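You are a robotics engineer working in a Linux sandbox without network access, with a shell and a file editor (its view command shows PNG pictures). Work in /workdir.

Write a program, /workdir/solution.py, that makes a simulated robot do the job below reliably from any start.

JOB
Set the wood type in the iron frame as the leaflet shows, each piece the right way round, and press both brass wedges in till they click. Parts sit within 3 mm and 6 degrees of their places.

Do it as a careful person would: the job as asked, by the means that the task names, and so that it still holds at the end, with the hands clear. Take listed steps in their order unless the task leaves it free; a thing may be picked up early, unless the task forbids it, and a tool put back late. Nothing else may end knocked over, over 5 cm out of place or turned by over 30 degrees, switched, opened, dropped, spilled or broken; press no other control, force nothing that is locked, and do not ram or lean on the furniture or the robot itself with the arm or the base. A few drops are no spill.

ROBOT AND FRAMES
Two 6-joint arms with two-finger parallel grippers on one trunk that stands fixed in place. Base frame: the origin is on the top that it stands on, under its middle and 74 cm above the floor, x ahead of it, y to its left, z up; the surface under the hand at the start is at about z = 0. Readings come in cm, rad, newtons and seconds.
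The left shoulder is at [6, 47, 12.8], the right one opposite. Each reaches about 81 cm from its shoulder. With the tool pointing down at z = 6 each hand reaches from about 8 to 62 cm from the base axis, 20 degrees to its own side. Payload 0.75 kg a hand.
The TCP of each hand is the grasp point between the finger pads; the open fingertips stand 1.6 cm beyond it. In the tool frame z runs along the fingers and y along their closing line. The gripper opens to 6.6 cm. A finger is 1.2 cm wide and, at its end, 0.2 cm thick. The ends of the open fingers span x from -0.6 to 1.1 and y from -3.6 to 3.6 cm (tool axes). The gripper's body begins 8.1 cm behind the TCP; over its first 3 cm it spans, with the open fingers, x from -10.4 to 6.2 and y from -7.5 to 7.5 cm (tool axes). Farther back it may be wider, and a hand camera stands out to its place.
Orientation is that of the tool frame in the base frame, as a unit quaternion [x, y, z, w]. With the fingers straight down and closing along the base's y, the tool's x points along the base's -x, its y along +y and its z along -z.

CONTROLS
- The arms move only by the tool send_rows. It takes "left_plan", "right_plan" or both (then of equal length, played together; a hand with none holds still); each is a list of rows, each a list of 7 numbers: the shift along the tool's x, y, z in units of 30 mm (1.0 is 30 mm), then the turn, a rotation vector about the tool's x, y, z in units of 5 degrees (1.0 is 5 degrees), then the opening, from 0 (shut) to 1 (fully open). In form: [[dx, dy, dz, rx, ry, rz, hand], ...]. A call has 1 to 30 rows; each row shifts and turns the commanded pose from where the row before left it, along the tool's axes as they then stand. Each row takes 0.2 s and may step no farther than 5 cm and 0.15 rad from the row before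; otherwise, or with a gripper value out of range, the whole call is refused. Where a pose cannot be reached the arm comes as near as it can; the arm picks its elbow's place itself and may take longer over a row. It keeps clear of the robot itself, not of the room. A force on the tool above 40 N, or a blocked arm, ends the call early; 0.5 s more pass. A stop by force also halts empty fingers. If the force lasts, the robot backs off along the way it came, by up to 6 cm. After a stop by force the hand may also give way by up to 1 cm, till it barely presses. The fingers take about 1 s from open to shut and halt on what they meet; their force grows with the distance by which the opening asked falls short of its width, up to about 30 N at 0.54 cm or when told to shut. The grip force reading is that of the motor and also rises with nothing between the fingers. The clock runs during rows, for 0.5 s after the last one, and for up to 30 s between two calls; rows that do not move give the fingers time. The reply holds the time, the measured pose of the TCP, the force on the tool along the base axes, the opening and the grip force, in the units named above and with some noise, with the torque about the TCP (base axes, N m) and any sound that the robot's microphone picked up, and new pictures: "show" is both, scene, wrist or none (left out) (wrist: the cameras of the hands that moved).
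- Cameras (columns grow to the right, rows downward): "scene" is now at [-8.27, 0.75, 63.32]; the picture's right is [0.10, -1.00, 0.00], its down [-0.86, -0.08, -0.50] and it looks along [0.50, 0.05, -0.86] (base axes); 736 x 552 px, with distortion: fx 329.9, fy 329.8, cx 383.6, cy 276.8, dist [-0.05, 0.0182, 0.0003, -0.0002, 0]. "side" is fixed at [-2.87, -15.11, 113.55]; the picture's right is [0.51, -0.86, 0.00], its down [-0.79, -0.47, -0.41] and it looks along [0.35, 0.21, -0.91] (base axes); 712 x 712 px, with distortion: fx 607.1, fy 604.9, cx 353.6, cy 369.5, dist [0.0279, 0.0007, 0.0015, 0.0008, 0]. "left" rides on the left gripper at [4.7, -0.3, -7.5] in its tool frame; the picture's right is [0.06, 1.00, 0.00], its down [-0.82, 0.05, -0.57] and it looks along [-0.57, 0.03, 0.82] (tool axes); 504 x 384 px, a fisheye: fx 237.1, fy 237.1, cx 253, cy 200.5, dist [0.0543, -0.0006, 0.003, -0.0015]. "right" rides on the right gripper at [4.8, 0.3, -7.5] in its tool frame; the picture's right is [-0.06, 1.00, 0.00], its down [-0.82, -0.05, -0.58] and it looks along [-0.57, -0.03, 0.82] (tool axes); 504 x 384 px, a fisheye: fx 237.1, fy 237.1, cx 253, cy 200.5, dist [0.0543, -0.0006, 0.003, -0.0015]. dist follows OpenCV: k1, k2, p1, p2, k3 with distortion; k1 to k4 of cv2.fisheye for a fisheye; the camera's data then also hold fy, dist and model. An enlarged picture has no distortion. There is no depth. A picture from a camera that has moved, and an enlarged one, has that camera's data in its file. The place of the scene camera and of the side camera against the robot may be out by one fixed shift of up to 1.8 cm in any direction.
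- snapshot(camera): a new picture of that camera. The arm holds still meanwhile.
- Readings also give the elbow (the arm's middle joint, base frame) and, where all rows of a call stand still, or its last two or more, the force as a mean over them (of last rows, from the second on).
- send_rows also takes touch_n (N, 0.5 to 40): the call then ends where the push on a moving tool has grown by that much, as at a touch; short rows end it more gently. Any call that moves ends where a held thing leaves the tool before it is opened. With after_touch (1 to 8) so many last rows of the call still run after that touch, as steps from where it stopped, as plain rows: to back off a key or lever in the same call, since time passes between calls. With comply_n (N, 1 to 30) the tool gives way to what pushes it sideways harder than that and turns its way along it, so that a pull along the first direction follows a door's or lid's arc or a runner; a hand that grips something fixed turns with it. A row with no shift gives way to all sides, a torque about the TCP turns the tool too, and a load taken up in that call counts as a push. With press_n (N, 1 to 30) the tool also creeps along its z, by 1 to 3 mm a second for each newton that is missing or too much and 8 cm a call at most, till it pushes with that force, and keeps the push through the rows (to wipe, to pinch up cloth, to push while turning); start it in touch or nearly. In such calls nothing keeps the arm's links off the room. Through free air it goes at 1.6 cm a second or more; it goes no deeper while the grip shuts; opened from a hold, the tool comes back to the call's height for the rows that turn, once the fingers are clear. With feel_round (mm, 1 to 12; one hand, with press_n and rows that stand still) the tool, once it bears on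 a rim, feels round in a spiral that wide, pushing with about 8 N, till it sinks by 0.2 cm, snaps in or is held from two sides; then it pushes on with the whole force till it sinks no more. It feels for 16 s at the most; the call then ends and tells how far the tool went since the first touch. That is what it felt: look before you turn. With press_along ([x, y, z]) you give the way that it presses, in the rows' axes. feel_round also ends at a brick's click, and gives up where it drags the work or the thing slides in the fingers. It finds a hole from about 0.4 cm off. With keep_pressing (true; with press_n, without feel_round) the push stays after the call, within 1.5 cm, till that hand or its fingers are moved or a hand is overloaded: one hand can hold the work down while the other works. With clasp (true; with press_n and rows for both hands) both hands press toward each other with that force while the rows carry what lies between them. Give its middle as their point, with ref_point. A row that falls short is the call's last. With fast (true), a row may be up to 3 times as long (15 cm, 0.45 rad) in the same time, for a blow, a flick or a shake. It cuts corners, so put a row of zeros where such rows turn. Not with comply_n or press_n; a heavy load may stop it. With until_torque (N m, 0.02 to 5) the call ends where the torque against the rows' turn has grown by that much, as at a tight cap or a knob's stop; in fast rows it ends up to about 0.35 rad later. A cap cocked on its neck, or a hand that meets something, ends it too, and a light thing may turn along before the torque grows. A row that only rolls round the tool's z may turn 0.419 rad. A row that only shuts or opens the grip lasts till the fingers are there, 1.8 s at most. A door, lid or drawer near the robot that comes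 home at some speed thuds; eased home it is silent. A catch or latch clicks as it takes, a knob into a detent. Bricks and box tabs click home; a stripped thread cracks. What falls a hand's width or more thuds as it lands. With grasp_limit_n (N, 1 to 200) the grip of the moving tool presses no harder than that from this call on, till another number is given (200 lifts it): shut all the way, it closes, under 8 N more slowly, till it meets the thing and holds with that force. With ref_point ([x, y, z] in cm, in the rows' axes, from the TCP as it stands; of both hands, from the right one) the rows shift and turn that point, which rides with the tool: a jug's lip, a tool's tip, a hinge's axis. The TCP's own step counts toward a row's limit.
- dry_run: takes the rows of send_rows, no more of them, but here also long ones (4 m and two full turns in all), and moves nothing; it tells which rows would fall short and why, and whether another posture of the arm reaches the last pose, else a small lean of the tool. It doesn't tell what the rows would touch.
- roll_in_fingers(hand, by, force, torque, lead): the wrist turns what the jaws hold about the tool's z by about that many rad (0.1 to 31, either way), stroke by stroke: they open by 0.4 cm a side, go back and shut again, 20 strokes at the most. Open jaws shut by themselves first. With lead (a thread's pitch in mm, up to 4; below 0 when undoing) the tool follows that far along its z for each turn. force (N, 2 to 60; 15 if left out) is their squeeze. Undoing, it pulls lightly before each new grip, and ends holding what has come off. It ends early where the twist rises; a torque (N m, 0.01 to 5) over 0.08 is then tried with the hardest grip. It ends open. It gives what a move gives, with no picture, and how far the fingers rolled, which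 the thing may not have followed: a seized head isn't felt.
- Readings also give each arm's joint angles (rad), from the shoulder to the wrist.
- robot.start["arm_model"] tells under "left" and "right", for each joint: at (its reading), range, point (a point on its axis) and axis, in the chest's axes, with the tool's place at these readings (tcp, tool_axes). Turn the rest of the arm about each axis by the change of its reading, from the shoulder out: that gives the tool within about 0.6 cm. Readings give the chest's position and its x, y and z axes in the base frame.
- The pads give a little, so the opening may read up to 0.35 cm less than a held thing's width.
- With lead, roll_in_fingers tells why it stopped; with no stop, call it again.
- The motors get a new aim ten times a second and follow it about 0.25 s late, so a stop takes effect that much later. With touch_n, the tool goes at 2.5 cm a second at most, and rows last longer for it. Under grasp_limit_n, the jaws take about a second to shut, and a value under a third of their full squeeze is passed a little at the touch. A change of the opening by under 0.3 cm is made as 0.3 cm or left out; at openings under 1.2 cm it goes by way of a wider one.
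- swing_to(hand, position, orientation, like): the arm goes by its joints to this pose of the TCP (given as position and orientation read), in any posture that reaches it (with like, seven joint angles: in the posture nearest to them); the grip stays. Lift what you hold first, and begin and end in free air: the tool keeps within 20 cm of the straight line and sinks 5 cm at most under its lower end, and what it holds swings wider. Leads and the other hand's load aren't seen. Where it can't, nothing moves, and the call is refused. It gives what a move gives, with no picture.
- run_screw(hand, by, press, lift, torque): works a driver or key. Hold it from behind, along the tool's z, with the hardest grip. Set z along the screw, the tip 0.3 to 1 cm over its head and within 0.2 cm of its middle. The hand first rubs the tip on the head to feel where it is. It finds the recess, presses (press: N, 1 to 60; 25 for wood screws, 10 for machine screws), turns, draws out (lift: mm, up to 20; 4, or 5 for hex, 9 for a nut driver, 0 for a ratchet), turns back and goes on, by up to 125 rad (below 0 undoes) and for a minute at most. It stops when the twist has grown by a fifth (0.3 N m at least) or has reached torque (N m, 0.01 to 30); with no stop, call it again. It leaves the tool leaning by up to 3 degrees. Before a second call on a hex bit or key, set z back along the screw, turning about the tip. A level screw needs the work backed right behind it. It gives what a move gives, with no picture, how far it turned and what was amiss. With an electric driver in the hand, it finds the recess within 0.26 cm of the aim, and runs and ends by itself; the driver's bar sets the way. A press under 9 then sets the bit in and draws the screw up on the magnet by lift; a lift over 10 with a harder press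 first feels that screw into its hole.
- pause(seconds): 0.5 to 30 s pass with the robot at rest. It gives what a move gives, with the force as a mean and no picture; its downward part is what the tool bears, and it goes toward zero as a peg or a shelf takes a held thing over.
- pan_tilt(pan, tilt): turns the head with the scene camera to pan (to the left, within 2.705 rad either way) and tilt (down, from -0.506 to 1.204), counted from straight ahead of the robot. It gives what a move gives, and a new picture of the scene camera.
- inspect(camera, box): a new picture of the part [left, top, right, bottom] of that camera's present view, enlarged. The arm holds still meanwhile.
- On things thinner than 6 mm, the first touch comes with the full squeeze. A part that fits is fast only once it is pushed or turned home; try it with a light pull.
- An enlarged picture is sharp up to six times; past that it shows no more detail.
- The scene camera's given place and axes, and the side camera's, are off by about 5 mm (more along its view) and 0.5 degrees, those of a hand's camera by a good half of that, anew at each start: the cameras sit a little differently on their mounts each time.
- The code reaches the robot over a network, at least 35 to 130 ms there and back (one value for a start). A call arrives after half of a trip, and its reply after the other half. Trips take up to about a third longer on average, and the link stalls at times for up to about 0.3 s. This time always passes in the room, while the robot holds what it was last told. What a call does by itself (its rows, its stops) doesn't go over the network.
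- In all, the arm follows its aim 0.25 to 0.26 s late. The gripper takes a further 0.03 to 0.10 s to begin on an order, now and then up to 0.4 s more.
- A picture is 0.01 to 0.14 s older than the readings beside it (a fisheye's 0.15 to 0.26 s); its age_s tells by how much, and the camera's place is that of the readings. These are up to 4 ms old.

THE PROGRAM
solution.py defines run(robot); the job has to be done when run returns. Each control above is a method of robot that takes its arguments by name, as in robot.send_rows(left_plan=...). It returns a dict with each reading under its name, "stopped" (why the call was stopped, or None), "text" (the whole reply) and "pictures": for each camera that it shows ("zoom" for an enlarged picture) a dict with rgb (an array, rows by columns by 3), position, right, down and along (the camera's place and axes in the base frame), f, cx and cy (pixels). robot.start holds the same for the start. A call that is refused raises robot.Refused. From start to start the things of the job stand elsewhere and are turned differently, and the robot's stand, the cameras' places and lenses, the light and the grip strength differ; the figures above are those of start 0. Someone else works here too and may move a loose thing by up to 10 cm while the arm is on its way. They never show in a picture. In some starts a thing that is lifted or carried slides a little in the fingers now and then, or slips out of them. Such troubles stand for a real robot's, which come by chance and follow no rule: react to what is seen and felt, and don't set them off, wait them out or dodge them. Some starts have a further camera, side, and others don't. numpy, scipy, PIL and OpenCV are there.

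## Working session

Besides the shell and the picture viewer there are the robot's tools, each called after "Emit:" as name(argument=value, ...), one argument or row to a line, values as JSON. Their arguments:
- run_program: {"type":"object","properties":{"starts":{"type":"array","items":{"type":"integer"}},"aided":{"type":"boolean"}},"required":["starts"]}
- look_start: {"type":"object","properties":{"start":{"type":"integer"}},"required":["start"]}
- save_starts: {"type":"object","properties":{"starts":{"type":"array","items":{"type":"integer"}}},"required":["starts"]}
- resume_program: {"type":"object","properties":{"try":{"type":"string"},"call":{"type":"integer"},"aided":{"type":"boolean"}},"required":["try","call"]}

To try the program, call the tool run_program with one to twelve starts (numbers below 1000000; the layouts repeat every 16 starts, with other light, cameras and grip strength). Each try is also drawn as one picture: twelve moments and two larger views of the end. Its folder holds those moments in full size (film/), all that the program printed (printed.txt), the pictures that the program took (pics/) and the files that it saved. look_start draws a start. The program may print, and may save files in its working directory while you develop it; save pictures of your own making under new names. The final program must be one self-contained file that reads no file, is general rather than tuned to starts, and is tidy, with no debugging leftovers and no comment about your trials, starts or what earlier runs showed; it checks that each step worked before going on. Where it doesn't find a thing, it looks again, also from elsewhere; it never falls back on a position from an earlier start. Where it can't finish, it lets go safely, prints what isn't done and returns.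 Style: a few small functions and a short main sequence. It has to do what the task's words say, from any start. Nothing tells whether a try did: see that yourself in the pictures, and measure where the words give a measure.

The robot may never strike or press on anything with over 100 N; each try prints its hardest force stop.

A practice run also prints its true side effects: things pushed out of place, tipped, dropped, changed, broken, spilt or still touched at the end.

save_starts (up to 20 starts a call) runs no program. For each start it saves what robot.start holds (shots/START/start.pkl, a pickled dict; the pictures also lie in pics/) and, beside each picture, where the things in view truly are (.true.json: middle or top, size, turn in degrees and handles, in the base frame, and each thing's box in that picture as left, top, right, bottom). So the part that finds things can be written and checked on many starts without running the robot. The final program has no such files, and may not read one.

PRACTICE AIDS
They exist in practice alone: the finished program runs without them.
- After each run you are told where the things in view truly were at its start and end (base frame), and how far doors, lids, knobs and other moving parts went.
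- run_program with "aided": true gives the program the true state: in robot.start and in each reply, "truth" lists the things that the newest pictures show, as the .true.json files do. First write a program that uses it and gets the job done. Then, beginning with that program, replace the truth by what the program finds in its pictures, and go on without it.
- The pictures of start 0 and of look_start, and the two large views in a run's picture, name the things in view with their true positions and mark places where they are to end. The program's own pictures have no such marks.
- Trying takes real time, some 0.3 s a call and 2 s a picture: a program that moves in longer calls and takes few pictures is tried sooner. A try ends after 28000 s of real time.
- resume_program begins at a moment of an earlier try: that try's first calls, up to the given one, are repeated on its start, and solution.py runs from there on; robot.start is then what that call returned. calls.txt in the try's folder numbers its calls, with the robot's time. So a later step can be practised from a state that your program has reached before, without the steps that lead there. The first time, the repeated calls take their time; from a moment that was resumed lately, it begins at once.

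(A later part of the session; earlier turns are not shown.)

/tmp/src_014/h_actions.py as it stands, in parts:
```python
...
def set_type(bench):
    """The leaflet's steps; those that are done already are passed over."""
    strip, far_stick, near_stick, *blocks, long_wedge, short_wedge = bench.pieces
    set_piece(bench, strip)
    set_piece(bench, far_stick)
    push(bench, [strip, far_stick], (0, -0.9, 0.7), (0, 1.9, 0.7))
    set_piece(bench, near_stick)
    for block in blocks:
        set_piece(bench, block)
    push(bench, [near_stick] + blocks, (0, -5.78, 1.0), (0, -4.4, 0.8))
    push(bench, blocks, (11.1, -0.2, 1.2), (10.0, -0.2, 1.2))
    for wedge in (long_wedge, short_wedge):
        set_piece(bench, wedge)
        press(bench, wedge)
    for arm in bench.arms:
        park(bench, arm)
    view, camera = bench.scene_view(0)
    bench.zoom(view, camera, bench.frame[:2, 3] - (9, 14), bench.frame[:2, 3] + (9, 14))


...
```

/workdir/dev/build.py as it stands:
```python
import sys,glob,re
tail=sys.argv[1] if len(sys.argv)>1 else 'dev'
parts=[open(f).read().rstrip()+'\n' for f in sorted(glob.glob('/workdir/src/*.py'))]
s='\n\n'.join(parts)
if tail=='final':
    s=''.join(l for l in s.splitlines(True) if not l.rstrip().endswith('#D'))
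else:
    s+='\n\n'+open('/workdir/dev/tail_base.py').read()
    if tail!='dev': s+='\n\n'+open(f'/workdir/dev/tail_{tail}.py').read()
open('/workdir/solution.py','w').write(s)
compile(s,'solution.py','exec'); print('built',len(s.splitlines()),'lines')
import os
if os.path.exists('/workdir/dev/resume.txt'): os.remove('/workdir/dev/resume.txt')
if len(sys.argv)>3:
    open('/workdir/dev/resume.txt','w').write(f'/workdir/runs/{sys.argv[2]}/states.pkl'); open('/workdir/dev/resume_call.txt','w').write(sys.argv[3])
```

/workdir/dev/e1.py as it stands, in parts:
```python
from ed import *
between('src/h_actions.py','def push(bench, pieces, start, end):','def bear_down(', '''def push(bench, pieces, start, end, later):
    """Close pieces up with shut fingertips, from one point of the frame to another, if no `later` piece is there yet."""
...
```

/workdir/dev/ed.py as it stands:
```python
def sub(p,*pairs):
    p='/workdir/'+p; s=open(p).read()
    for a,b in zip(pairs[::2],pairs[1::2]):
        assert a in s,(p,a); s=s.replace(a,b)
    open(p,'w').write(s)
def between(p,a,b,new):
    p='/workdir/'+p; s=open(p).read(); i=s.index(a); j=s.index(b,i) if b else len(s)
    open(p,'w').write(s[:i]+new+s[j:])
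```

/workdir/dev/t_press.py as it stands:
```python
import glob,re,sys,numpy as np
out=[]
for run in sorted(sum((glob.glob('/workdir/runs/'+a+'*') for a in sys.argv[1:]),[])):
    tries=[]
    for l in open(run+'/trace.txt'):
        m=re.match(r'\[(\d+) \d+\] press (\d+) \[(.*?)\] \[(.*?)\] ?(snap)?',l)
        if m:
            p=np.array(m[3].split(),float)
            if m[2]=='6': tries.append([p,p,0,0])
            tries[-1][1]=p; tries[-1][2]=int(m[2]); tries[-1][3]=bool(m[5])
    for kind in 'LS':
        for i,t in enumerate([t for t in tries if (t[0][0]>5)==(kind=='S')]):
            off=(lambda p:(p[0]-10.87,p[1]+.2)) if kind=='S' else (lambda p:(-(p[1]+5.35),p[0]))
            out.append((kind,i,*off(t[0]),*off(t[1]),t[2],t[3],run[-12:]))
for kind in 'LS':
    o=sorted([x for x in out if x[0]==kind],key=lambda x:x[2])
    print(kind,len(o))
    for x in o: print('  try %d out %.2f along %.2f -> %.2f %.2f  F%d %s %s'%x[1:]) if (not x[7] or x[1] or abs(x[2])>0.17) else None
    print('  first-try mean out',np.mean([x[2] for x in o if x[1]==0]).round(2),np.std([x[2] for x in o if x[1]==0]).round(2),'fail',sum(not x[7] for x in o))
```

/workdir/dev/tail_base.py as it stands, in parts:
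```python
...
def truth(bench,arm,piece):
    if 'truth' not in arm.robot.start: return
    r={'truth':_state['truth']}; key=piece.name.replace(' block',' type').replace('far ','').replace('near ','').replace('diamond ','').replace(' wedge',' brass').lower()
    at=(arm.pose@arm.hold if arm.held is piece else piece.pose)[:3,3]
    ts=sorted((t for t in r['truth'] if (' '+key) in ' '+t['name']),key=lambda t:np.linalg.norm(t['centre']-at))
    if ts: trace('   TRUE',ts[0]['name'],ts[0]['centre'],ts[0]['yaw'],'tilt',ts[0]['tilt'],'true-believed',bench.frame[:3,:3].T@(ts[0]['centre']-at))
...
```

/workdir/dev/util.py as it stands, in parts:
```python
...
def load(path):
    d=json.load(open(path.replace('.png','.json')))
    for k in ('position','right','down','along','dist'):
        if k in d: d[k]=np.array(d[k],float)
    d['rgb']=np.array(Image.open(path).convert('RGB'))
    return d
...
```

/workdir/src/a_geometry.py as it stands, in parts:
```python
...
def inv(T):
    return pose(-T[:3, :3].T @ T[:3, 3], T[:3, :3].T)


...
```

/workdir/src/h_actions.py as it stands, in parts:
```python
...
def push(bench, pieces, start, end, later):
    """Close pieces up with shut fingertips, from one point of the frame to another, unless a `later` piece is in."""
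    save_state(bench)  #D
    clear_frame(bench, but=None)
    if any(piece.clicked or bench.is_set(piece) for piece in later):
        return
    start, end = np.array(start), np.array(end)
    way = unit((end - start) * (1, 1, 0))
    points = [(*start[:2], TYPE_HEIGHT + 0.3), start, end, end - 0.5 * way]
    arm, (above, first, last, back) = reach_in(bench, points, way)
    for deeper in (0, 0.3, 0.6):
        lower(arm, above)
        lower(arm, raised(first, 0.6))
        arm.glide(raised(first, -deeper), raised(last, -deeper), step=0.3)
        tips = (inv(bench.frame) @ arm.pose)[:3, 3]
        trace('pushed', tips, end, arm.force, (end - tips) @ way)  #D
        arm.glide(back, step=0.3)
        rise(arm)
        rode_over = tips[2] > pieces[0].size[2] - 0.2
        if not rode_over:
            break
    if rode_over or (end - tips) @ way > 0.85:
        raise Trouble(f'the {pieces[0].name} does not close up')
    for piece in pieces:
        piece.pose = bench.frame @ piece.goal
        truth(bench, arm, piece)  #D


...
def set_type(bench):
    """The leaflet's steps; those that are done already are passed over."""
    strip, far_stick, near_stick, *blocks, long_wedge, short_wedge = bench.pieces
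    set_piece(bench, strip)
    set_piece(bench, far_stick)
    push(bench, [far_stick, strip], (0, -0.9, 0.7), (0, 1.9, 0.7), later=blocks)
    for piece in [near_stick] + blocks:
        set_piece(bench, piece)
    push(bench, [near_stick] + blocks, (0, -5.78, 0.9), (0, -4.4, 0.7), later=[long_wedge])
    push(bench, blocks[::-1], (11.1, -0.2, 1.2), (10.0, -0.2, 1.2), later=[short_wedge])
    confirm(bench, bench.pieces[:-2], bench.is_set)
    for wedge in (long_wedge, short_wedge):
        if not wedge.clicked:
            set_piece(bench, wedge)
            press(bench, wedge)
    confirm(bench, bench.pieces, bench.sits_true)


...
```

```bash
cd /workdir && grep -n -e TROUBLE -e "MOVE long" -e pushed runs/037_start231/trace.txt | cut -c1-130; awk '/pushed/{n++} n>=2' runs/037_start231/trace.txt | grep -v -e match -e route -e "  check " -e "TRUE letter" -e found | sed -e 's/ \+/ /g' | cut -c1-150 | awk '/TROUBLE/{t++} t<1' | grep -v -e "^\[[0-9 ]*\] piece" -e "\] held" | tail -75
```

```text
233:[162 362] pushed [0.41 1.8  0.97] [0.  1.9 0.7] [-8.2  9.5 -0.4] 0.10
508:[419 847] pushed [ 0.04 -4.57  0.74] [ 0.  -4.4  0.7] [-6.9  9.2  1.1] 0.17
529:[436 887] pushed [9.88 0.04 1.47] [10.  -0.2  1.2] [ -7.3 -11.2  -0.7] -0.12
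563:[442 900] MOVE long wedge right final 1.97 6.60 50.00 40.00
635:[520 1068] TROUBLE the long wedge did not click
704:[546 1117] TROUBLE no hand can get at the near stick
771:[572 1197] TROUBLE no hand can get at the near stick
842:[599 1278] TROUBLE no hand can get at the near stick
913:[626 1360] TROUBLE no hand can get at the near stick
[441 900] scene 0 0.83
[442 900] check 0.71 371
[442 900] merits diamond strip 0.77
[442 900] merits star block 0.70 0.37
[442 900] merits S block 0.60
[442 900] merits K block 0.58 0.35
[442 900] merits N block 0.59
[442 900] merits A block 0.73 0.26
[442 900] merits H block 0.62
[442 900] merits T block 0.69 0.45
[442 900] merits heart block 0.59 0.37
[442 900] merits far stick 0.64
[442 900] merits near stick 0.34
[442 900] MOVE long wedge right final 1.97 6.60 50.00 40.00
[445 917] merits long wedge 0.68 0.33 0.30 0.52
[448 932] settle right [0.43 0.25 0.18] [ 0. -0.26 -12.2 -3.7 -3.81 10.47]
[449 932] settle right [0.42 0.23 0.15] [ 0. 0. -11.21 -4.81 -6.74 9.17]
[450 934] settle right [0.29 0.2 0.2 ] [ 0. 0. -10.36 -3.4 -1. 7.77]
[451 934] settle right [0.28 0.19 0.19] [ 0. 0. -9.75 -3.54 0. 7.24]
[452 935] adrift False
[454 937] settle right [0.38 0.19 0.31] [ 0. -4.07 -8.3 -4.19 -5.27 2.13]
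[455 938] settle right [0.21 0.16 0.15] [ 0. 3.65 -8.03 -0.68 -1.13 0. ]
[456 939] settle right [ 0.01 -0.12 0.08] [ 0. 0. 0. -8.23 -0.63 0. ]
[457 940] settle right [-0.01 -0.08 0.11] [ 0. 0. 0. -6.31 0. 0. ]
[458 941] gripped long wedge 4.93 5.00 [ 0.06 -0.07 0.1 0.75 0.33 -0.14]
[464 960] settle right [ 0.03 0.01 -0.43] [ -4.65 8.99 -9.04 19.61 1.26 -23.25]
[465 961] settle right [ 0.03 0.13 -0.23] [ 0.12 9.44 -9.18 1.22 0. 1.77]
[466 962] settle right [ 0.03 0.13 -0.21] [ 0. 9.17 -9.41 0. 3.02 0. ]
[467 963] settle right [-0.17 -0.11 -0.38] [ 0. 0. 0. 14.27 3.59 0. ]
[468 964] adrift False
[469 964] frame right 0.95 265 [-0. -0.01 0.01 -0.36 0.01 -0.01]
[470 964] settle right [-0.09 0.13 -0.28] [ 0. 8.85 -9.29 9.96 0. -10.52]
[471 965] settle right [-0.07 0.12 -0.23] [ 0. 8.08 -9. 9.47 0. -10.64]
[472 966] settle right [ 0.01 0.23 -0.12] [ 0. 8.31 -10.57 2.46 0. -2.5 ]
[473 967] settle right [-0.11 -0.18 -0.33] [0. 0. 0. 7.85 2.24 0. ]
[474 968] adrift False
[475 969] settle right [0.01 0.24 0.14] [ 0. 3.83 -10.53 3.9 0.29 -5.56]
[476 970] settle right [-0.11 -0.28 -0.38] [ 0. 0. 0. 7.9 6.66 -3.29]
[477 971] settle right [ 0.04 0.13 -0.15] [ 0. 7.4 -5.94 -0.79 -0.87 0. ]
[478 972] settle right [-0.11 0.07 -0.27] [ 0. 0. 0. 9.19 -0.22 -4.07]
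[479 973] adrift False
[480 975] touch [-0.26 0.34 0.09] [-0.4 0.04 0.78] aim [-0.21 -0. 0.77] [ 0.7 -1.3 1.9] 1.37
[480 975] TRUE long brass wedge [29.9, 5.5, 4.5] 90.00 tilt 13 true-believed [-1.15 0.38 0.02]
[481 976] touch [0.11 0.17 0.23] [0.32 0.13 0.64] aim [0.59 0. 0.77] [ 1.5 12.6 -4.6] 1.42
[481 976] TRUE long brass wedge [30.0, 4.8, 4.3] 90.00 tilt 13 true-believed [-1.17 0.4 -0.04]
[483 984] touch [0.02 0.26 0.73] [0.03 0.08 0.13] aim [0.3 0. 0.25] [ -1.9 -12.5 0.3] 1.18
[483 984] TRUE long brass wedge [30.0, 5.1, 3.8] 91.00 tilt 1 true-believed [-1.18 0.44 -0.03]
[484 985] touch [-0.01 0.05 -0.52] [ 0.04 0.13 -0.15] aim [ 0.1 -0. -0.1] [ -3.4 -16.4 2. ] 1.17
[484 985] TRUE long brass wedge [30.0, 5.0, 3.5] 90.00 tilt 1 true-believed [-1.09 0.39 -0.05]
[487 988] in frame long wedge [ -0.04 0.24 0. -0. -0. -176.71]
[487 988] TRUE long brass wedge [29.9, 5.0, 3.7] 90.00 tilt 27 true-believed [-1. 0.18 0.6 ]
[493 1015] frame left 0.86 136 [ 0.03 0.02 -0.08 -0.06 -0.01 -0.05]
[494 1017] settle left [-0.12 -0.09 -0.08] [ 0. 5.39 -6.11 0.34 5.6 0. ]
[495 1018] settle left [-0.16 0.01 -0.21] [ 0. 0. 0. -7.45 0. 0. ]
[496 1019] settle left [ 0.04 0.09 -0.27] [0. 0. 0. 3.02 0.81 0. ]
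[497 1020] settle left [-0.02 0.05 -0.24] [ 0.43 4.16 0. -0.64 0. 0. ]
[498 1021] adrift False
[499 1024] press 6 [ 0.08 -4.89 1.94] [ 1. -1.8 10.6] 
[500 1027] press 14 [ 0.09 -4.4 1.88] [ 2.3 -1.1 15.9] 
[501 1030] press 21 [ 0.1 -4.4 1.87] [-0.1 1.7 22.3] 
[502 1033] press 28 [ 0.13 -4.4 1.87] [-0.8 4.7 30.3] 
[503 1034] TRUE long brass wedge [30.6, 5.0, 2.9] 90.00 tilt 90 true-believed [-1.01 0.88 -0.2 ]
[505 1036] settle left [-0.29 -0.09 0.12] [-3.88 -4.43 3.22 0. -0.14 0.17]
[506 1037] settle left [-0.02 -0.04 0.16] [ 0. -4.08 1.55 2.43 0. 0. ]
[507 1040] press 6 [ 0.1 -5.88 1.35] [-0.6 -1.3 8.6] 
[508 1043] press 14 [ 0.21 -6.07 1.19] [-2.5 1. 15.6] 
[509 1046] press 21 [ 0.23 -6.07 1.18] [-4.6 5. 23.1] 
[510 1049] press 28 [ 0.23 -6.05 1.15] [-4.7 7.7 29.6] 
[511 1050] TRUE long brass wedge [30.3, 5.0, 2.9] 90.00 tilt 74 true-believed [-1.01 0.58 -0.2 ]
[513 1052] settle left [0.01 0.06 0.19] [ 2.25 -4.33 0.7 -3.28 2.71 1.4 ]
[514 1055] press 6 [-0.09 -4.85 1.88] [ 1.1 -1.9 12.6] 
[515 1058] press 14 [-0.1 -4.62 1.88] [ 0.9 -3.3 16.4] 
[516 1061] press 21 [-0.09 -4.61 1.88] [-0.6 2.8 24. ] 
[517 1064] press 28 [-0.08 -4.61 1.88] [-3.6 6. 30.8] 
[518 1066] TRUE long brass wedge [30.6, 4.9, 2.9] 90.00 tilt 90 true-believed [-0.91 0.89 -0.2 ]
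```

```bash
cd /workdir/dev && python t_press.py 037
```

```text
L 14
  try 2 out -0.50 along -0.09 -> -0.74 -0.08  F28 False 037_start231
  try 0 out -0.46 along 0.08 -> -0.95 0.13  F28 False 037_start231
  try 0 out 0.19 along 0.19 -> 0.19 0.23  F21 True 037_start233
  try 1 out 0.53 along 0.10 -> 0.70 0.23  F28 False 037_start231
  first-try mean out 0.02 0.16 fail 3
S 13
  try 0 out -0.31 along 0.04 -> -1.17 0.38  F28 False 037_start224
  try 0 out -0.23 along 0.04 -> -1.36 0.53  F28 False 037_start234
  try 1 out -0.17 along -0.07 -> -0.24 -0.05  F14 True 037_start234
  try 1 out 0.15 along -0.28 -> 0.19 -0.27  F14 True 037_start224
  try 0 out 0.19 along -0.18 -> 0.21 -0.21  F14 True 037_start232
  try 0 out 0.22 along -0.25 -> 0.22 -0.25  F6 True 037_start226
  try 0 out 0.22 along -0.19 -> 0.27 -0.15  F14 True 037_start235
  first-try mean out 0.07 0.17 fail 2
```

```bash
cd /workdir/dev && python - <<'E'
import pickle,numpy as np
log=pickle.load(open('/workdir/runs/037_start231/log.pkl','rb'))
for n in range(478,490):
    name,kw,d=log[n]
    t=[(x['name'][:6],x['centre'],x['tilt']) for x in d.get('truth',[]) if 'long' in x['name'] or ('stick' in x['name'] and x['centre'][0]<34)]
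    print(n,name,len(kw.get('right_plan',[])),d.get('right_position'),d.get('right_width'),d.get('right_force'),np.round(d.get('right_joint angles',[0]),2),d.get('heard'),t)
E
ls ../runs/037_start231/pics | awk -F_ '$1>=480 && $1<=495'; cat show.py
```

```text
478 send_rows 2 [27.83, 5.47, 6.53] 4.93 [1.7, 10.8, -5.1] [ 1.39  0.62  0.    1.37 -0.82  0.96 -1.32] None [('spacin', [32.1, 5.0, 3.1], 90), ('long b', [29.7, 5.4, 5.1], 13)]
479 send_rows 2 [27.96, 5.48, 6.67] 4.93 [1.3, 3.9, -4.8] [ 1.39  0.62  0.    1.37 -0.83  0.96 -1.32] None [('spacin', [32.1, 5.0, 3.1], 90), ('long b', [29.8, 5.4, 5.2], 13)]
480 send_rows 4 [27.96, 5.59, 5.89] 4.93 [0.7, -1.3, 1.9] [ 1.39  0.64  0.    1.37 -0.84  0.95 -1.3 ] None [('spacin', [32.1, 5.0, 3.1], 90), ('long b', [29.9, 5.5, 4.5], 13)]
481 send_rows 4 [28.05, 4.86, 5.75] 4.93 [1.5, 12.6, -4.6] [ 1.38  0.61  0.    1.41 -0.84  0.93 -1.29] None [('spacin', [32.1, 5.0, 3.1], 90), ('long b', [30.0, 4.8, 4.3], 13)]
482 send_rows 30 [28.21, 5.4, 5.4] 4.93 [-1.8, -12.5, -1.7] [ 1.39  0.73  0.    1.2  -0.76  1.15 -1.52] None [('spacin', [32.1, 5.0, 3.1], 90), ('long b', [30.0, 5.0, 3.9], 1)]
483 send_rows 6 [28.09, 5.42, 5.24] 4.93 [-1.9, -12.5, 0.3] [ 1.4   0.74  0.    1.18 -0.76  1.17 -1.53] None [('spacin', [32.1, 5.0, 3.1], 90), ('long b', [30.0, 5.1, 3.8], 1)]
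484 send_rows 2 [28.14, 5.44, 4.95] 4.93 [-3.4, -16.4, 2.0] [ 1.4   0.76  0.    1.17 -0.76  1.18 -1.52] None [('spacin', [32.1, 5.0, 3.1], 90), ('long b', [30.0, 5.0, 3.5], 1)]
485 send_rows 3 [28.09, 5.68, 5.04] 5.54 [-2.9, -12.0, 0.8] [ 1.4   0.76  0.    1.16 -0.75  1.18 -1.52] None [('spacin', [32.1, 5.0, 3.1], 90), ('long b', [30.0, 5.0, 3.2], 0)]
486 send_rows 6 [28.19, 6.14, 8.35] 5.54 [0.6, 1.1, -4.6] [ 1.4   0.73  0.    1.1  -0.73  1.24 -1.6 ] None [('spacin', [32.1, 5.0, 3.1], 90), ('long b', [29.9, 5.0, 3.7], 27)]
487 snapshot 0 None None None [0] None [('spacin', [32.1, 5.0, 3.1], 90), ('long b', [29.9, 5.0, 3.7], 27)]
488 send_rows 30 [28.16, -9.96, 16.75] 5.54 [2.6, 9.0, -0.3] [ 1.24  0.13  0.    1.68 -0.49  1.19 -1.01] None [('spacin', [32.1, 5.0, 3.1], 90), ('long b', [29.9, 5.0, 3.7], 27)]
489 send_rows 30 [27.56, -36.89, 31.12] 5.54 [0.7, 0.6, -4.0] [ 0.48 -0.42  0.    1.71 -0.05  1.76 -0.05] None [('spacin', [32.1, 5.0, 3.1], 90), ('long b', [29.9, 5.0, 3.7], 27)]
489_scene.json
489_scene.png
490_zoom.json
490_zoom.png
493_right.json
493_right.png
import sys
from util import *
run=sys.argv[1]; ims=[]
for k in sys.argv[2:]:
    for f in sorted(glob.glob(f'/workdir/runs/{run}/pics/{int(k):03d}_*.png')):
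        im=np.array(Image.open(f).convert('RGB')); im=cv2.resize(im,(504,384),interpolation=cv2.INTER_AREA)
        cv2.putText(im,k,(5,20),0,0.7,(255,255,0),2); ims.append(im)
save(grid(ims,min(3,len(ims))))
```

```bash
cd /workdir/dev && python - <<'E'
import pickle,numpy as np
log=pickle.load(open('/workdir/runs/037_start231/log.pkl','rb'))
last=None
for n,(name,kw,d) in enumerate(log):
    t=sorted((x['centre'],x['tilt']) for x in d.get('truth',[]) if 'stick' in x['name'] and not (abs(x['centre'][0]-38.3)<.15 and abs(x['centre'][1]-5)<.2))
    if n>160 and t!=last and t: print(n,name,len(kw.get('right_plan',kw.get('left_plan',[]))),t); last=t
E
awk '/MOVE near stick/{p=1} p{print; n++} n>75{exit}' ../runs/037_start231/trace.txt | grep -v -e route -e settle| sed -e 's/ \+/ /g' | cut -c1-150
```

```text
161 send_rows 4 [([14.1, -28.9, 0.7], 0), ([36.7, 5.0, 2.7], 0)]
162 send_rows 19 [([14.1, -28.9, 0.7], 0)]
177 send_rows 14 [([14.2, -28.6, 9.2], 11)]
178 send_rows 30 [([22.3, -12.5, 9.0], 23)]
179 send_rows 30 [([32.1, 6.2, 9.1], 6)]
180 send_rows 3 [([32.2, 6.3, 9.1], 5)]
182 send_rows 9 [([32.1, 6.2, 5.9], 4)]
184 send_rows 22 [([32.5, 6.2, 5.7], 5)]
185 send_rows 2 [([32.4, 6.3, 5.8], 5)]
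186 send_rows 2 [([31.9, 6.1, 5.7], 4)]
187 send_rows 2 [([32.1, 6.1, 5.7], 4)]
189 send_rows 9 [([32.2, 6.3, 3.7], 5)]
190 send_rows 5 [([32.2, 5.4, 3.6], 5)]
191 send_rows 3 [([32.2, 5.0, 3.6], 5)]
192 send_rows 3 [([32.0, 4.9, 3.9], 6)]
193 send_rows 22 [([32.0, 4.9, 3.0], 1)]
194 send_rows 2 [([32.2, 5.0, 2.7], 1)]
195 send_rows 5 [([31.4, 5.0, 2.7], 1)]
197 send_rows 5 [([32.0, 5.0, 2.7], 0)]
198 send_rows 5 [([31.8, 5.0, 2.8], 0)]
199 send_rows 3 [([31.8, 5.0, 2.7], 0)]
229 send_rows 7 [([31.8, 5.0, 3.2], 45)]
230 send_rows 5 [([31.8, 5.0, 3.3], 48)]
231 send_rows 3 [([31.7, 5.0, 3.3], 54)]
279 send_rows 7 [([31.6, 5.0, 3.1], 90)]
280 send_rows 5 [([31.5, 5.0, 3.1], 90)]
281 send_rows 3 [([31.2, 5.0, 3.1], 90)]
308 send_rows 3 [([30.9, 5.0, 3.1], 90)]
364 send_rows 3 [([30.8, 5.0, 3.1], 90)]
419 send_rows 12 [([32.1, 4.9, 3.1], 90)]
420 send_rows 3 [([32.1, 5.0, 3.1], 90)]
494 send_rows 6 [([32.2, 4.9, 3.1], 90)]
499 send_rows 12 [([32.4, 4.9, 3.1], 90)]
[164 365] MOVE near stick right final 0.77 3.70 11.00 11.00
[169 384] merits near stick 0.76
[169 384] piece near stick 0.84 260 1.00 [ 13.34 -30.02 0.7 ] [0.12 0.01 0. ]
[173 390] piece near stick 0.89 253 1.00 [ 13.34 -29.97 0.71] [0.01 0.05 0. ]
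[176 394] gripped near stick 1.99 2.10 [-0.04 -0.05 -0.07 -0.13 -0.4 0.47]
[181 412] slip? 0.59 141 0.69 170
[181 412] held near stick 0.59 141 [-0. -0.09 0.01 0.04 -1.41 0.76]
[183 414] slip? 0.54 128 0.78 189
[183 414] held near stick 0.78 189 [ -0.02 -0.05 0.15 0.02 -10.12 0.1 ]
[183 414] frame right 0.73 126 [ 0.01 -0.05 -0.06 0.39 0.03 -0.03]
[188 423] adrift False
[189 426] touch [-0.16 0.27 -0.54] [-1.55 1.11 1.25] aim [-1.43 1. 1.15] [1.3 1.5 3. ] 1.31
[189 426] TRUE spacing stick [32.2, 6.3, 3.7] 89.00 tilt 5 true-believed [-0.82 0.45 -0.25]
[190 427] wall? 1.00 0.22 [ 7. 11.3 -2.4]
[191 428] wall? 1.50 0.22 [ 8. 13.1 -3. ]
[192 430] wall? 2.00 0.72 [ 8.5 16.3 -3.1]
[193 434] touch [0.18 0.47 0.39] [0.04 0.93 0.62] aim [0.45 1. 0.4 ] [-4.9 -8.4 -0.1] 1.29
[193 434] TRUE spacing stick [32.0, 4.9, 3.0] 90.00 tilt 1 true-believed [-1.01 0.44 -0.32]
[194 435] touch [ 0.16 -0.19 0.14] [-0.06 1.13 0.29] aim [0. 1. 0.2] [ -8. -15.3 1.1] 1.27
[194 435] TRUE spacing stick [32.2, 5.0, 2.7] 90.00 tilt 1 true-believed [-1. 0.44 -0.29]
[195 437] touch [0.23 0.22 0.05] [-0.04 0.33 0.32] aim [ 0. -0.2 0.15] [ 7.6 12. -1.2] 1.30
[195 437] TRUE spacing stick [31.4, 5.0, 2.7] 90.00 tilt 1 true-believed [-1.02 0.44 -0.32]
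[196 438] touch [ 0.45 0.12 -0.09] [-0.05 0.31 0.32] aim [ 0. -0.1 -0.05] [7. 9.9 0.5] 1.30
[196 438] TRUE spacing stick [31.4, 5.0, 2.7] 90.00 tilt 1 true-believed [-1.01 0.46 -0.32]
[197 439] hemmed in? 0.99 [-11.6 -31.8 8.4]
[201 444] piece near stick 0.79 263 1.00 [31.38 3.97 2.7 ] [ 0.01 -0.03 0. ]
[201 444] in frame near stick [-0.03 -0.09 0. -0. -0. 0.5 ]
[201 444] TRUE spacing stick [31.8, 5.0, 2.7] 91.00 tilt 0 true-believed [-1.03 0.41 -0. ]
[201 444] MOVE star block left final 0.08 5.80 0.00 0.00
[208 477] merits star block 0.79 0.53
[208 477] piece star block 0.92 195 0.97 [45.67 21.61 1.15] [ 0.38 0.05 -0. ]
[213 484] adrift False
[214 484] piece star block 0.98 197 0.99 [45.54 21.57 1.17] [-0.14 -0.04 0.02]
[218 489] gripped star block 4.09 4.20 [ 0.06 0.02 -0.11 0.2 0.43 0.5 ]
[222 500] held star block 0.92 153 [-0.03 -0.01 0.01 -0.18 0.4 0.09]
[226 504] held star block 0.92 153 [-0.03 -0.02 0.01 -0.18 0.81 0.06]
[226 504] frame left 0.86 272 [ 0.08 0.02 0.11 0.12 -0.23 0.01]
[229 508] touch [ 0.36 0.1 -0.16] [0.87 0.09 0.03] aim [0.9 0. 0. ] [ 1.4 -1.7 3. ] 1.62
[229 508] TRUE star type block [34.7, 13.6, 3.4] -90.00 tilt 0 true-believed [-1.06 0.32 -0.03]
[230 510] touch [ 0.32 -0.31 -0.22] [-0. -0.03 0.11] aim [-0.25 0. 0. ] [ 7.5 -9.1 -1.4] 1.66
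[230 510] TRUE star type block [34.6, 14.5, 3.5] -90.00 tilt 0 true-believed [-1.08 0.33 -0.01]
[233 513] piece star block 0.92 92 0.79 [34.33 13.39 3.26] [ 0.07 -0.03 0.11]
[233 513] in frame star block [ 0.02 -0.38 0.11 -0. -0. 0.37]
[233 513] TRUE star type block [34.7, 14.4, 3.2] -90.00 tilt 0 true-believed [-1.01 0.37 -0.06]
[233 513] MOVE S block left final 0.01 5.80 0.00 0.00
[237 531] merits S block 0.75
[237 531] piece S block 0.89 292 0.96 [29.54 49.94 1.13] [ 0.08 0.1 -0.02]
```

```bash
cd /workdir && grep -h "in frame near stick" runs/03[1567]*/trace.txt runs/024*/trace.txt | sed -e 's/.*stick \[//' -e 's/\]//' | awk '{o=$2+0.85; y=$6; if(y>90)y-=180; if(y<-90)y+=180; if(y<0)y=-y; printf "%.2f(%.2f) ", o+y*0.187, o}' | tr ' ' '\n' | sort -n | tr '\n' ' '; echo; grep -c "hemmed" runs/03[567]*/trace.txt | grep -v ":0"; grep -h "hemmed" runs/03[567]*/trace.txt; grep -h "in frame.*wedge" runs/03[567]*/trace.txt | sed -e 's/ \+/ /g' -e 's/.*frame //' | awk '{print}' | sed -e 's/\[ /[/' | awk '{printf "%s %s %s %s | ", $1,$3,$4,$NF}'
```

```text
0.02(0.00) 0.04(0.00) 0.04(0.00) 0.04(0.02) 0.04(0.02) 0.05(0.02) 0.05(0.03) 0.05(0.04) 0.06(0.02) 0.06(0.04) 0.07(0.04) 0.08(0.06) 0.08(0.08) 0.09(0.05) 0.09(0.08) 0.10(0.03) 0.10(0.07) 0.11(0.08) 0.11(0.09) 0.20(0.01) 0.21(0.03) 0.22(0.00) 0.22(0.01) 0.22(0.02) 0.22(0.03) 0.22(0.04) 0.23(0.02) 0.23(0.04) 0.23(0.13) 0.24(0.03) 0.24(0.04) 0.24(0.05) 0.25(0.06) 0.26(0.03) 0.26(0.04) 0.26(0.05) 0.26(0.05) 0.26(0.06) 0.26(0.06) 0.26(0.07) 0.27(0.07) 0.27(0.08) 0.28(0.05) 0.28(0.06) 0.28(0.07) 0.29(0.05) 0.29(0.07) 0.29(0.07) 0.29(0.08) 0.30(0.07) 0.30(0.10) 0.30(0.12) 0.31(0.12) 0.33(0.07) 0.36(0.18) 0.38(0.19) 0.71(0.42) 0.73(0.48) 0.85(0.76) 
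runs/036_start214/trace.txt:1
runs/036_start219/trace.txt:1
runs/037_start230/trace.txt:1
runs/037_start231/trace.txt:1
[162 365]    hemmed in? 0.98 [ 9.6 24.4 -3.2]
[169 355]    hemmed in? 0.98 [ 8.6 23.7 -4. ]
[123 282]    hemmed in? 0.95 [ -7.5 -18.9   7. ]
[197 439]    hemmed in? 0.99 [-11.6 -31.8   8.4]
long [-0.01 0.08 0.29] | short [-0.06 0.05 178.66] | long [-0.05 0.02 1.56] | short [-0.13 0.06 178.18] | long [0.13 -0. 0.63] | short [0.12 0.05 -178.71] | long [-0.09 0.1 178.66] | short [-0.11 -0.01 ] | long [-0.15 0.06 178.47] | short [-0.08 -0. 177.82] | long [-0.09 0.05 177.39] | short [-0.11 0.12 -178.54] | long [-0.05 0.04 ] | short [-0.1 0.06 178.89] | long [-0.08 0.04 -178.93] | short [-0.13 0.11 -0.21] | long [-0.08 0.02 177.43] | short [0.07 0.04 -179.06] | long [0.04 0.07 178.88] | short [-0.05 0.16 178.86] | long [-0.09 0.02 178.99] | short [-0.01 0.09 -178.38] | long [0.09 -0.01 0.48] | short [-0.07 0.09 -178.88] | long [0.08 0.1 178.06] | short [-0.16 0.04 178.14] | long [0.08 0.06 178.39] | short [0.04 0.1 177.72] | long [0.01 0.07 -178.79] | short [-0.02 0.14 179.05] | long [0.06 0.06 178.92] | short [-0.13 0.01 176.45] | long [0.11 0.08 -178.91] | short [0.08 0.11 177.58] | long [-0.04 0.03 -178.78] | short [0.05 0.04 -178.18] | long [-0.03 0.05 178.96] | short [-0.17 0. 177.38] | long [-0.01 0.02 178.74] | short [-0.05 0.09 178.55] | long [-0.11 0.06 179.05] | short [0.12 0.07 -179.06] | long [-0.12 0.03 178.87] | short [-0.19 0.02 178.49] | long [-0.07 0.05 178.54] | short [0.01 0.21 ] | long [0.02 0.09 -178.67] | short [-0.03 -0. 177.88] | long [-0.06 0.03 178.44] | short [0.08 0.03 -178.17] | long [-0.03 0.01 -178.93] | short [-0.04 0.09 -177.75] | long [0.02 0.07 -0.29] | short [-0.06 0.08 ] | long [-0. 0.05 -178.63] | short [-0.08 0.06 -178.91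] | long [-0.08 0.04 177.63] | short [-0.17 0.05 178.95] | long [0.03 -0.01 -178.88] | short [0.01 0.1 178.88] | long [0.11 0.07 -178.84] | short [0.01 0.23 178.32] | long [-0.04 0.24 -176.71] | long [-0.31 0.3 3.84] | short [-0.11 0.01 178.09] | long [-0.05 0.04 0.34] | short [0.07 0.09 177.43] | long [0.09 0.02 178.99] | short [-0.1 0.04 -178.96] | long [-0.09 -0. ] | short [-0.13 0.08 -179.06] | 
```

```bash
cd /workdir/dev && python - <<'E'
from ed import *
sub('src/h_actions.py','''        piece.pose = bench.frame @ piece.goal
        truth(bench, arm, piece)  #D
''','''        piece.pose = bench.frame @ max(piece.goal, piece.seat, key=lambda T: T[:3, 3] @ way)
        truth(bench, arm, piece)  #D
''','''    for piece in [near_stick] + blocks:
        set_piece(bench, piece)
''','''    set_piece(bench, near_stick)
    if (inv(bench.frame) @ near_stick.pose - near_stick.seat)[1, 3] > 0.25:
        push(bench, [near_stick], (0, -1.2, 0.7), (0, -3.15, 0.7), later=blocks)
    for block in blocks:
        set_piece(bench, block)
''')
E
cat > tail_p8.py <<'E'
# probe: the near stick is let go 0.8 off its wall
_entry=entry
def entry(bench,piece,seat,way):
    free,touch=_entry(bench,piece,seat,way)
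    if piece.name=='near stick': touch=touch[:3]
    return free,touch
_sp=set_piece
def set_piece(bench,piece):
    if piece.name=='K block': raise KeyboardInterrupt
    _sp(bench,piece)
_run8=run
def run(robot):
    try: _run8(robot)
    except KeyboardInterrupt: pass
E
cd /workdir && python dev/build.py p8
```

```text
built 2082 lines
```

Emit:
run_program(
  starts=[231,3,9,14],
  aided=true,
)

```text
start 231: the program ran to its end; ended at 562 s after 256 calls; force stops 0; side effects: none; picture: runs/038_start231/film.png
truly, at the start (base frame, cm): star type block middle [45.9, 22.9, 1.2], turned -166.0 degrees; letter s type block middle [29.6, 51.0, 1.2], turned -19.0 degrees; letter k type block middle [18.9, 33.2, 1.2], turned -153.0 degrees; letter n type block middle [22.1, 24.7, 1.2], turned 104.0 degrees; letter a type block middle [46.4, 50.4, 1.2], turned -133.0 degrees; letter h type block middle [32.6, 32.5, 1.2], turned -113.0 degrees; letter t type block middle [37.8, 38.6, 1.2], turned 27.0 degrees; heart type block middle [39.7, 57.7, 1.2], turned 154.0 degrees; diamond border strip middle [41.9, -21.3, 1.2], turned 119.0 degrees; spacing stick middle [14.1, -28.9, 0.7], turned -85.0 degrees; spacing stick middle [36.6, -43.2, 0.7], turned -151.0 degrees; long brass wedge middle [19.7, -12.0, 0.9], turned 48.0 degrees; short brass wedge middle [20.9, -20.6, 0.9], turned -176.0 degrees; type layout card middle [60.0, 23.8, 10.7], turned -82.0 degrees; leaflet middle [61.7, -19.2, 13.3], turned -88.0 degrees
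truly, at the end (base frame, cm): star type block middle [34.6, 14.5, 3.2], turned -90.0 degrees; letter s type block middle [34.8, 12.0, 3.2], turned -90.0 degrees; letter k type block middle [18.9, 33.2, 1.2], turned -153.0 degrees; letter n type block middle [22.1, 24.7, 1.2], turned 104.0 degrees; letter a type block middle [46.4, 50.4, 1.2], turned -133.0 degrees; letter h type block middle [32.6, 32.5, 1.2], turned -113.0 degrees; letter t type block middle [37.8, 38.6, 1.2], turned 27.0 degrees; heart type block middle [39.7, 57.7, 1.2], turned 154.0 degrees; diamond border strip middle [40.0, 5.0, 3.2], turned 90.0 degrees; spacing stick middle [31.1, 5.0, 2.7], turned 90.0 degrees; spacing stick middle [38.3, 5.0, 2.7], turned -90.0 degrees; long brass wedge middle [19.7, -12.0, 0.9], turned 48.0 degrees; short brass wedge middle [20.9, -20.6, 0.9], turned -176.0 degrees; type layout card middle [60.0, 23.8, 10.7], turned -82.0 degrees; leaflet middle [61.7, -19.2, 13.3], turned -88.0 degrees

start 3: the program ran to its end; ended at 463 s after 229 calls; force stops 0; side effects: none; picture: runs/038_start3/film.png
truly, at the start (base frame, cm): star type block middle [18.3, 33.9, 1.2], turned -60.0 degrees; letter s type block middle [37.1, 22.2, 1.2], turned 88.0 degrees; letter k type block middle [38.6, 33.8, 1.2], turned -112.0 degrees; letter n type block middle [25.9, 31.5, 1.2], turned 153.0 degrees; letter a type block middle [38.3, 14.6, 1.2], turned -6.0 degrees; letter h type block middle [32.2, 27.7, 1.2], turned -152.0 degrees; letter t type block middle [39.3, -4.3, 1.2], turned -25.0 degrees; heart type block middle [27.4, 20.2, 1.2], turned 8.0 degrees; diamond border strip middle [10.7, 1.0, 1.2], turned -91.0 degrees; spacing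 stick middle [5.8, -23.5, 0.7], turned -159.0 degrees; spacing stick middle [29.0, -52.0, 0.7], turned 21.0 degrees; long brass wedge middle [29.6, -40.8, 0.9], turned 40.0 degrees; short brass wedge middle [29.4, -27.7, 0.9], turned 124.0 degrees; type layout card middle [55.3, 19.9, 10.7], turned -100.0 degrees; leaflet middle [54.3, -24.2, 13.3], turned -93.0 degrees
truly, at the end (base frame, cm): star type block middle [24.7, 9.5, 3.2], turned -90.0 degrees; letter s type block middle [24.6, 7.1, 3.2], turned 90.0 degrees; letter k type block middle [38.6, 33.8, 1.2], turned -112.0 degrees; letter n type block middle [25.9, 31.5, 1.2], turned 153.0 degrees; letter a type block middle [38.3, 14.6, 1.2], turned -6.0 degrees; letter h type block middle [32.2, 27.7, 1.2], turned -152.0 degrees; letter t type block middle [39.3, -4.3, 1.2], turned -25.0 degrees; heart type block middle [27.4, 20.2, 1.2], turned 8.0 degrees; diamond border strip middle [29.9, 0.0, 3.2], turned 90.0 degrees; spacing stick middle [21.1, 0.0, 2.7], turned -90.0 degrees; spacing stick middle [28.3, 0.0, 2.7], turned 90.0 degrees; long brass wedge middle [29.6, -40.8, 0.9], turned 40.0 degrees; short brass wedge middle [29.4, -27.7, 0.9], turned 124.0 degrees; type layout card middle [55.3, 19.9, 10.7], turned -100.0 degrees; leaflet middle [54.3, -24.2, 13.3], turned -93.0 degrees; ink pad middle [51.5, -56.0, 0.8], turned -82.0 degrees

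start 9: the program ran to its end; ended at 523 s after 246 calls; force stops 0; side effects: none; picture: runs/038_start9/film.png
truly, at the start (base frame, cm): star type block middle [46.3, 6.0, 1.2], turned 133.0 degrees; letter s type block middle [23.8, 6.8, 1.2], turned -91.0 degrees; letter k type block middle [47.2, 15.9, 1.2], turned -57.0 degrees; letter n type block middle [16.4, 31.7, 1.2], turned -45.0 degrees; letter a type block middle [33.6, 7.5, 1.2], turned -10.0 degrees; letter h type block middle [17.5, 0.9, 1.2], turned -30.0 degrees; letter t type block middle [21.7, 22.7, 1.2], turned -76.0 degrees; heart type block middle [33.8, 29.0, 1.2], turned 129.0 degrees; diamond border strip middle [39.5, -42.8, 1.2], turned -95.0 degrees; spacing stick middle [30.5, -63.3, 0.7], turned -2.0 degrees; spacing stick middle [18.4, -33.5, 0.7], turned -29.0 degrees; long brass wedge middle [46.0, -37.6, 0.9], turned 108.0 degrees; short brass wedge middle [44.8, -54.0, 0.9], turned -54.0 degrees; type layout card middle [65.7, 7.7, 10.7], turned -96.0 degrees; leaflet middle [61.2, -35.6, 13.3], turned -95.0 degrees
truly, at the end (base frame, cm): star type block middle [34.6, -5.5, 3.2], turned -90.0 degrees; letter s type block middle [34.6, -7.9, 3.2], turned -90.0 degrees; letter k type block middle [47.2, 15.9, 1.2], turned -57.0 degrees; letter n type block middle [16.4, 31.7, 1.2], turned -45.0 degrees; letter a type block middle [33.6, 7.5, 1.2], turned -10.0 degrees; letter h type block middle [17.5, 0.9, 1.2], turned -30.0 degrees; letter t type block middle [21.7, 22.7, 1.2], turned -76.0 degrees; heart type block middle [33.8, 29.0, 1.2], turned 129.0 degrees; diamond border strip middle [39.9, -15.0, 3.2], turned -90.0 degrees; spacing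 stick middle [38.3, -15.0, 2.7], turned 90.0 degrees; spacing stick middle [31.2, -15.0, 2.7], turned -90.0 degrees; long brass wedge middle [46.0, -37.6, 0.9], turned 108.0 degrees; short brass wedge middle [44.8, -54.0, 0.9], turned -54.0 degrees; type layout card middle [65.7, 7.7, 10.7], turned -96.0 degrees; leaflet middle [61.2, -35.6, 13.3], turned -95.0 degrees

start 14: the program ran to its end; ended at 492 s after 241 calls; force stops 0; side effects: none; picture: runs/038_start14/film.png
truly, at the start (base frame, cm): star type block middle [31.7, 10.8, 1.2], turned -139.0 degrees; letter s type block middle [26.5, 19.4, 1.2], turned -134.0 degrees; letter k type block middle [15.6, 0.5, 1.2], turned 17.0 degrees; letter n type block middle [36.5, 21.1, 1.2], turned 164.0 degrees; letter a type block middle [32.6, 35.6, 1.2], turned 47.0 degrees; letter h type block middle [45.5, -0.5, 1.2], turned 149.0 degrees; letter t type block middle [19.7, 28.8, 1.2], turned 151.0 degrees; heart type block middle [15.6, 35.7, 1.2], turned -132.0 degrees; diamond border strip middle [13.3, -26.1, 1.2], turned 3.0 degrees; spacing stick middle [28.5, -34.0, 0.7], turned 2.0 degrees; spacing stick middle [38.4, -54.8, 0.7], turned 104.0 degrees; long brass wedge middle [19.3, -41.9, 0.9], turned 119.0 degrees; short brass wedge middle [29.7, -52.2, 0.9], turned 15.0 degrees; leaflet middle [56.6, -28.7, 13.3], turned -89.0 degrees; type layout card middle [60.5, 13.3, 10.7], turned -87.0 degrees
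truly, at the end (base frame, cm): star type block middle [29.5, -0.5, 3.2], turned -90.0 degrees; letter s type block middle [29.5, -2.9, 3.2], turned -90.0 degrees; letter k type block middle [15.6, 0.5, 1.2], turned 17.0 degrees; letter n type block middle [36.5, 21.1, 1.2], turned 164.0 degrees; letter a type block middle [32.6, 35.6, 1.2], turned 47.0 degrees; letter h type block middle [45.5, -0.5, 1.2], turned 149.0 degrees; letter t type block middle [19.7, 28.8, 1.2], turned 151.0 degrees; heart type block middle [15.6, 35.7, 1.2], turned -132.0 degrees; diamond border strip middle [34.9, -10.0, 3.2], turned -90.0 degrees; spacing stick middle [26.1, -10.0, 2.7], turned 90.0 degrees; spacing stick middle [33.3, -10.0, 2.7], turned 90.0 degrees; long brass wedge middle [19.3, -41.9, 0.9], turned 119.0 degrees; short brass wedge middle [29.7, -52.2, 0.9], turned 15.0 degrees; type layout card middle [60.5, 13.3, 10.7], turned -87.0 degrees; leaflet middle [56.6, -28.7, 13.3], turned -89.0 degrees
```

```bash
cd /workdir && grep -h pushed runs/038*/trace.txt | cut -c1-110; python dev/build.py; mkdir -p dev/versions/src_v5 && cp src/*.py dev/versions/src_v5/; df -h /workdir | tail -1
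```

```text
[144 313] pushed [-0.15  1.72  0.94] [0.  1.9 0.7] [-7.4 -8.4  2.9] 0.18
[181 377] pushed [ 0.   -2.89  1.04] [ 0.   -3.15  0.7 ] [ 5.5  7.8 -0.9] 0.26
[156 353] pushed [0.3  1.82 1.13] [0.  1.9 0.7] [-8.7  9.8  1. ] 0.08
[208 472] pushed [-0.01 -2.71  0.73] [ 0.   -3.15  0.7 ] [ 8.1 -9.2 -3. ] 0.44
[141 312] pushed [-0.09  1.43  0.52] [0.  1.9 0.7] [-3.8 -6.5  2.1] 0.47
[179 380] pushed [ 0.12 -2.81  0.83] [ 0.   -3.15  0.7 ] [ 4.5 10.1 -2.7] 0.34
[130 283] pushed [-0.05  1.72  0.8 ] [0.  1.9 0.7] [-9.8 -8.1  2. ] 0.18
[169 358] pushed [-0.04 -2.82  0.98] [ 0.   -3.15  0.7 ] [ 8.8  7.8 -1.9] 0.33
built 2066 lines
/dev/vda        252G   13G   69G  16% /
```

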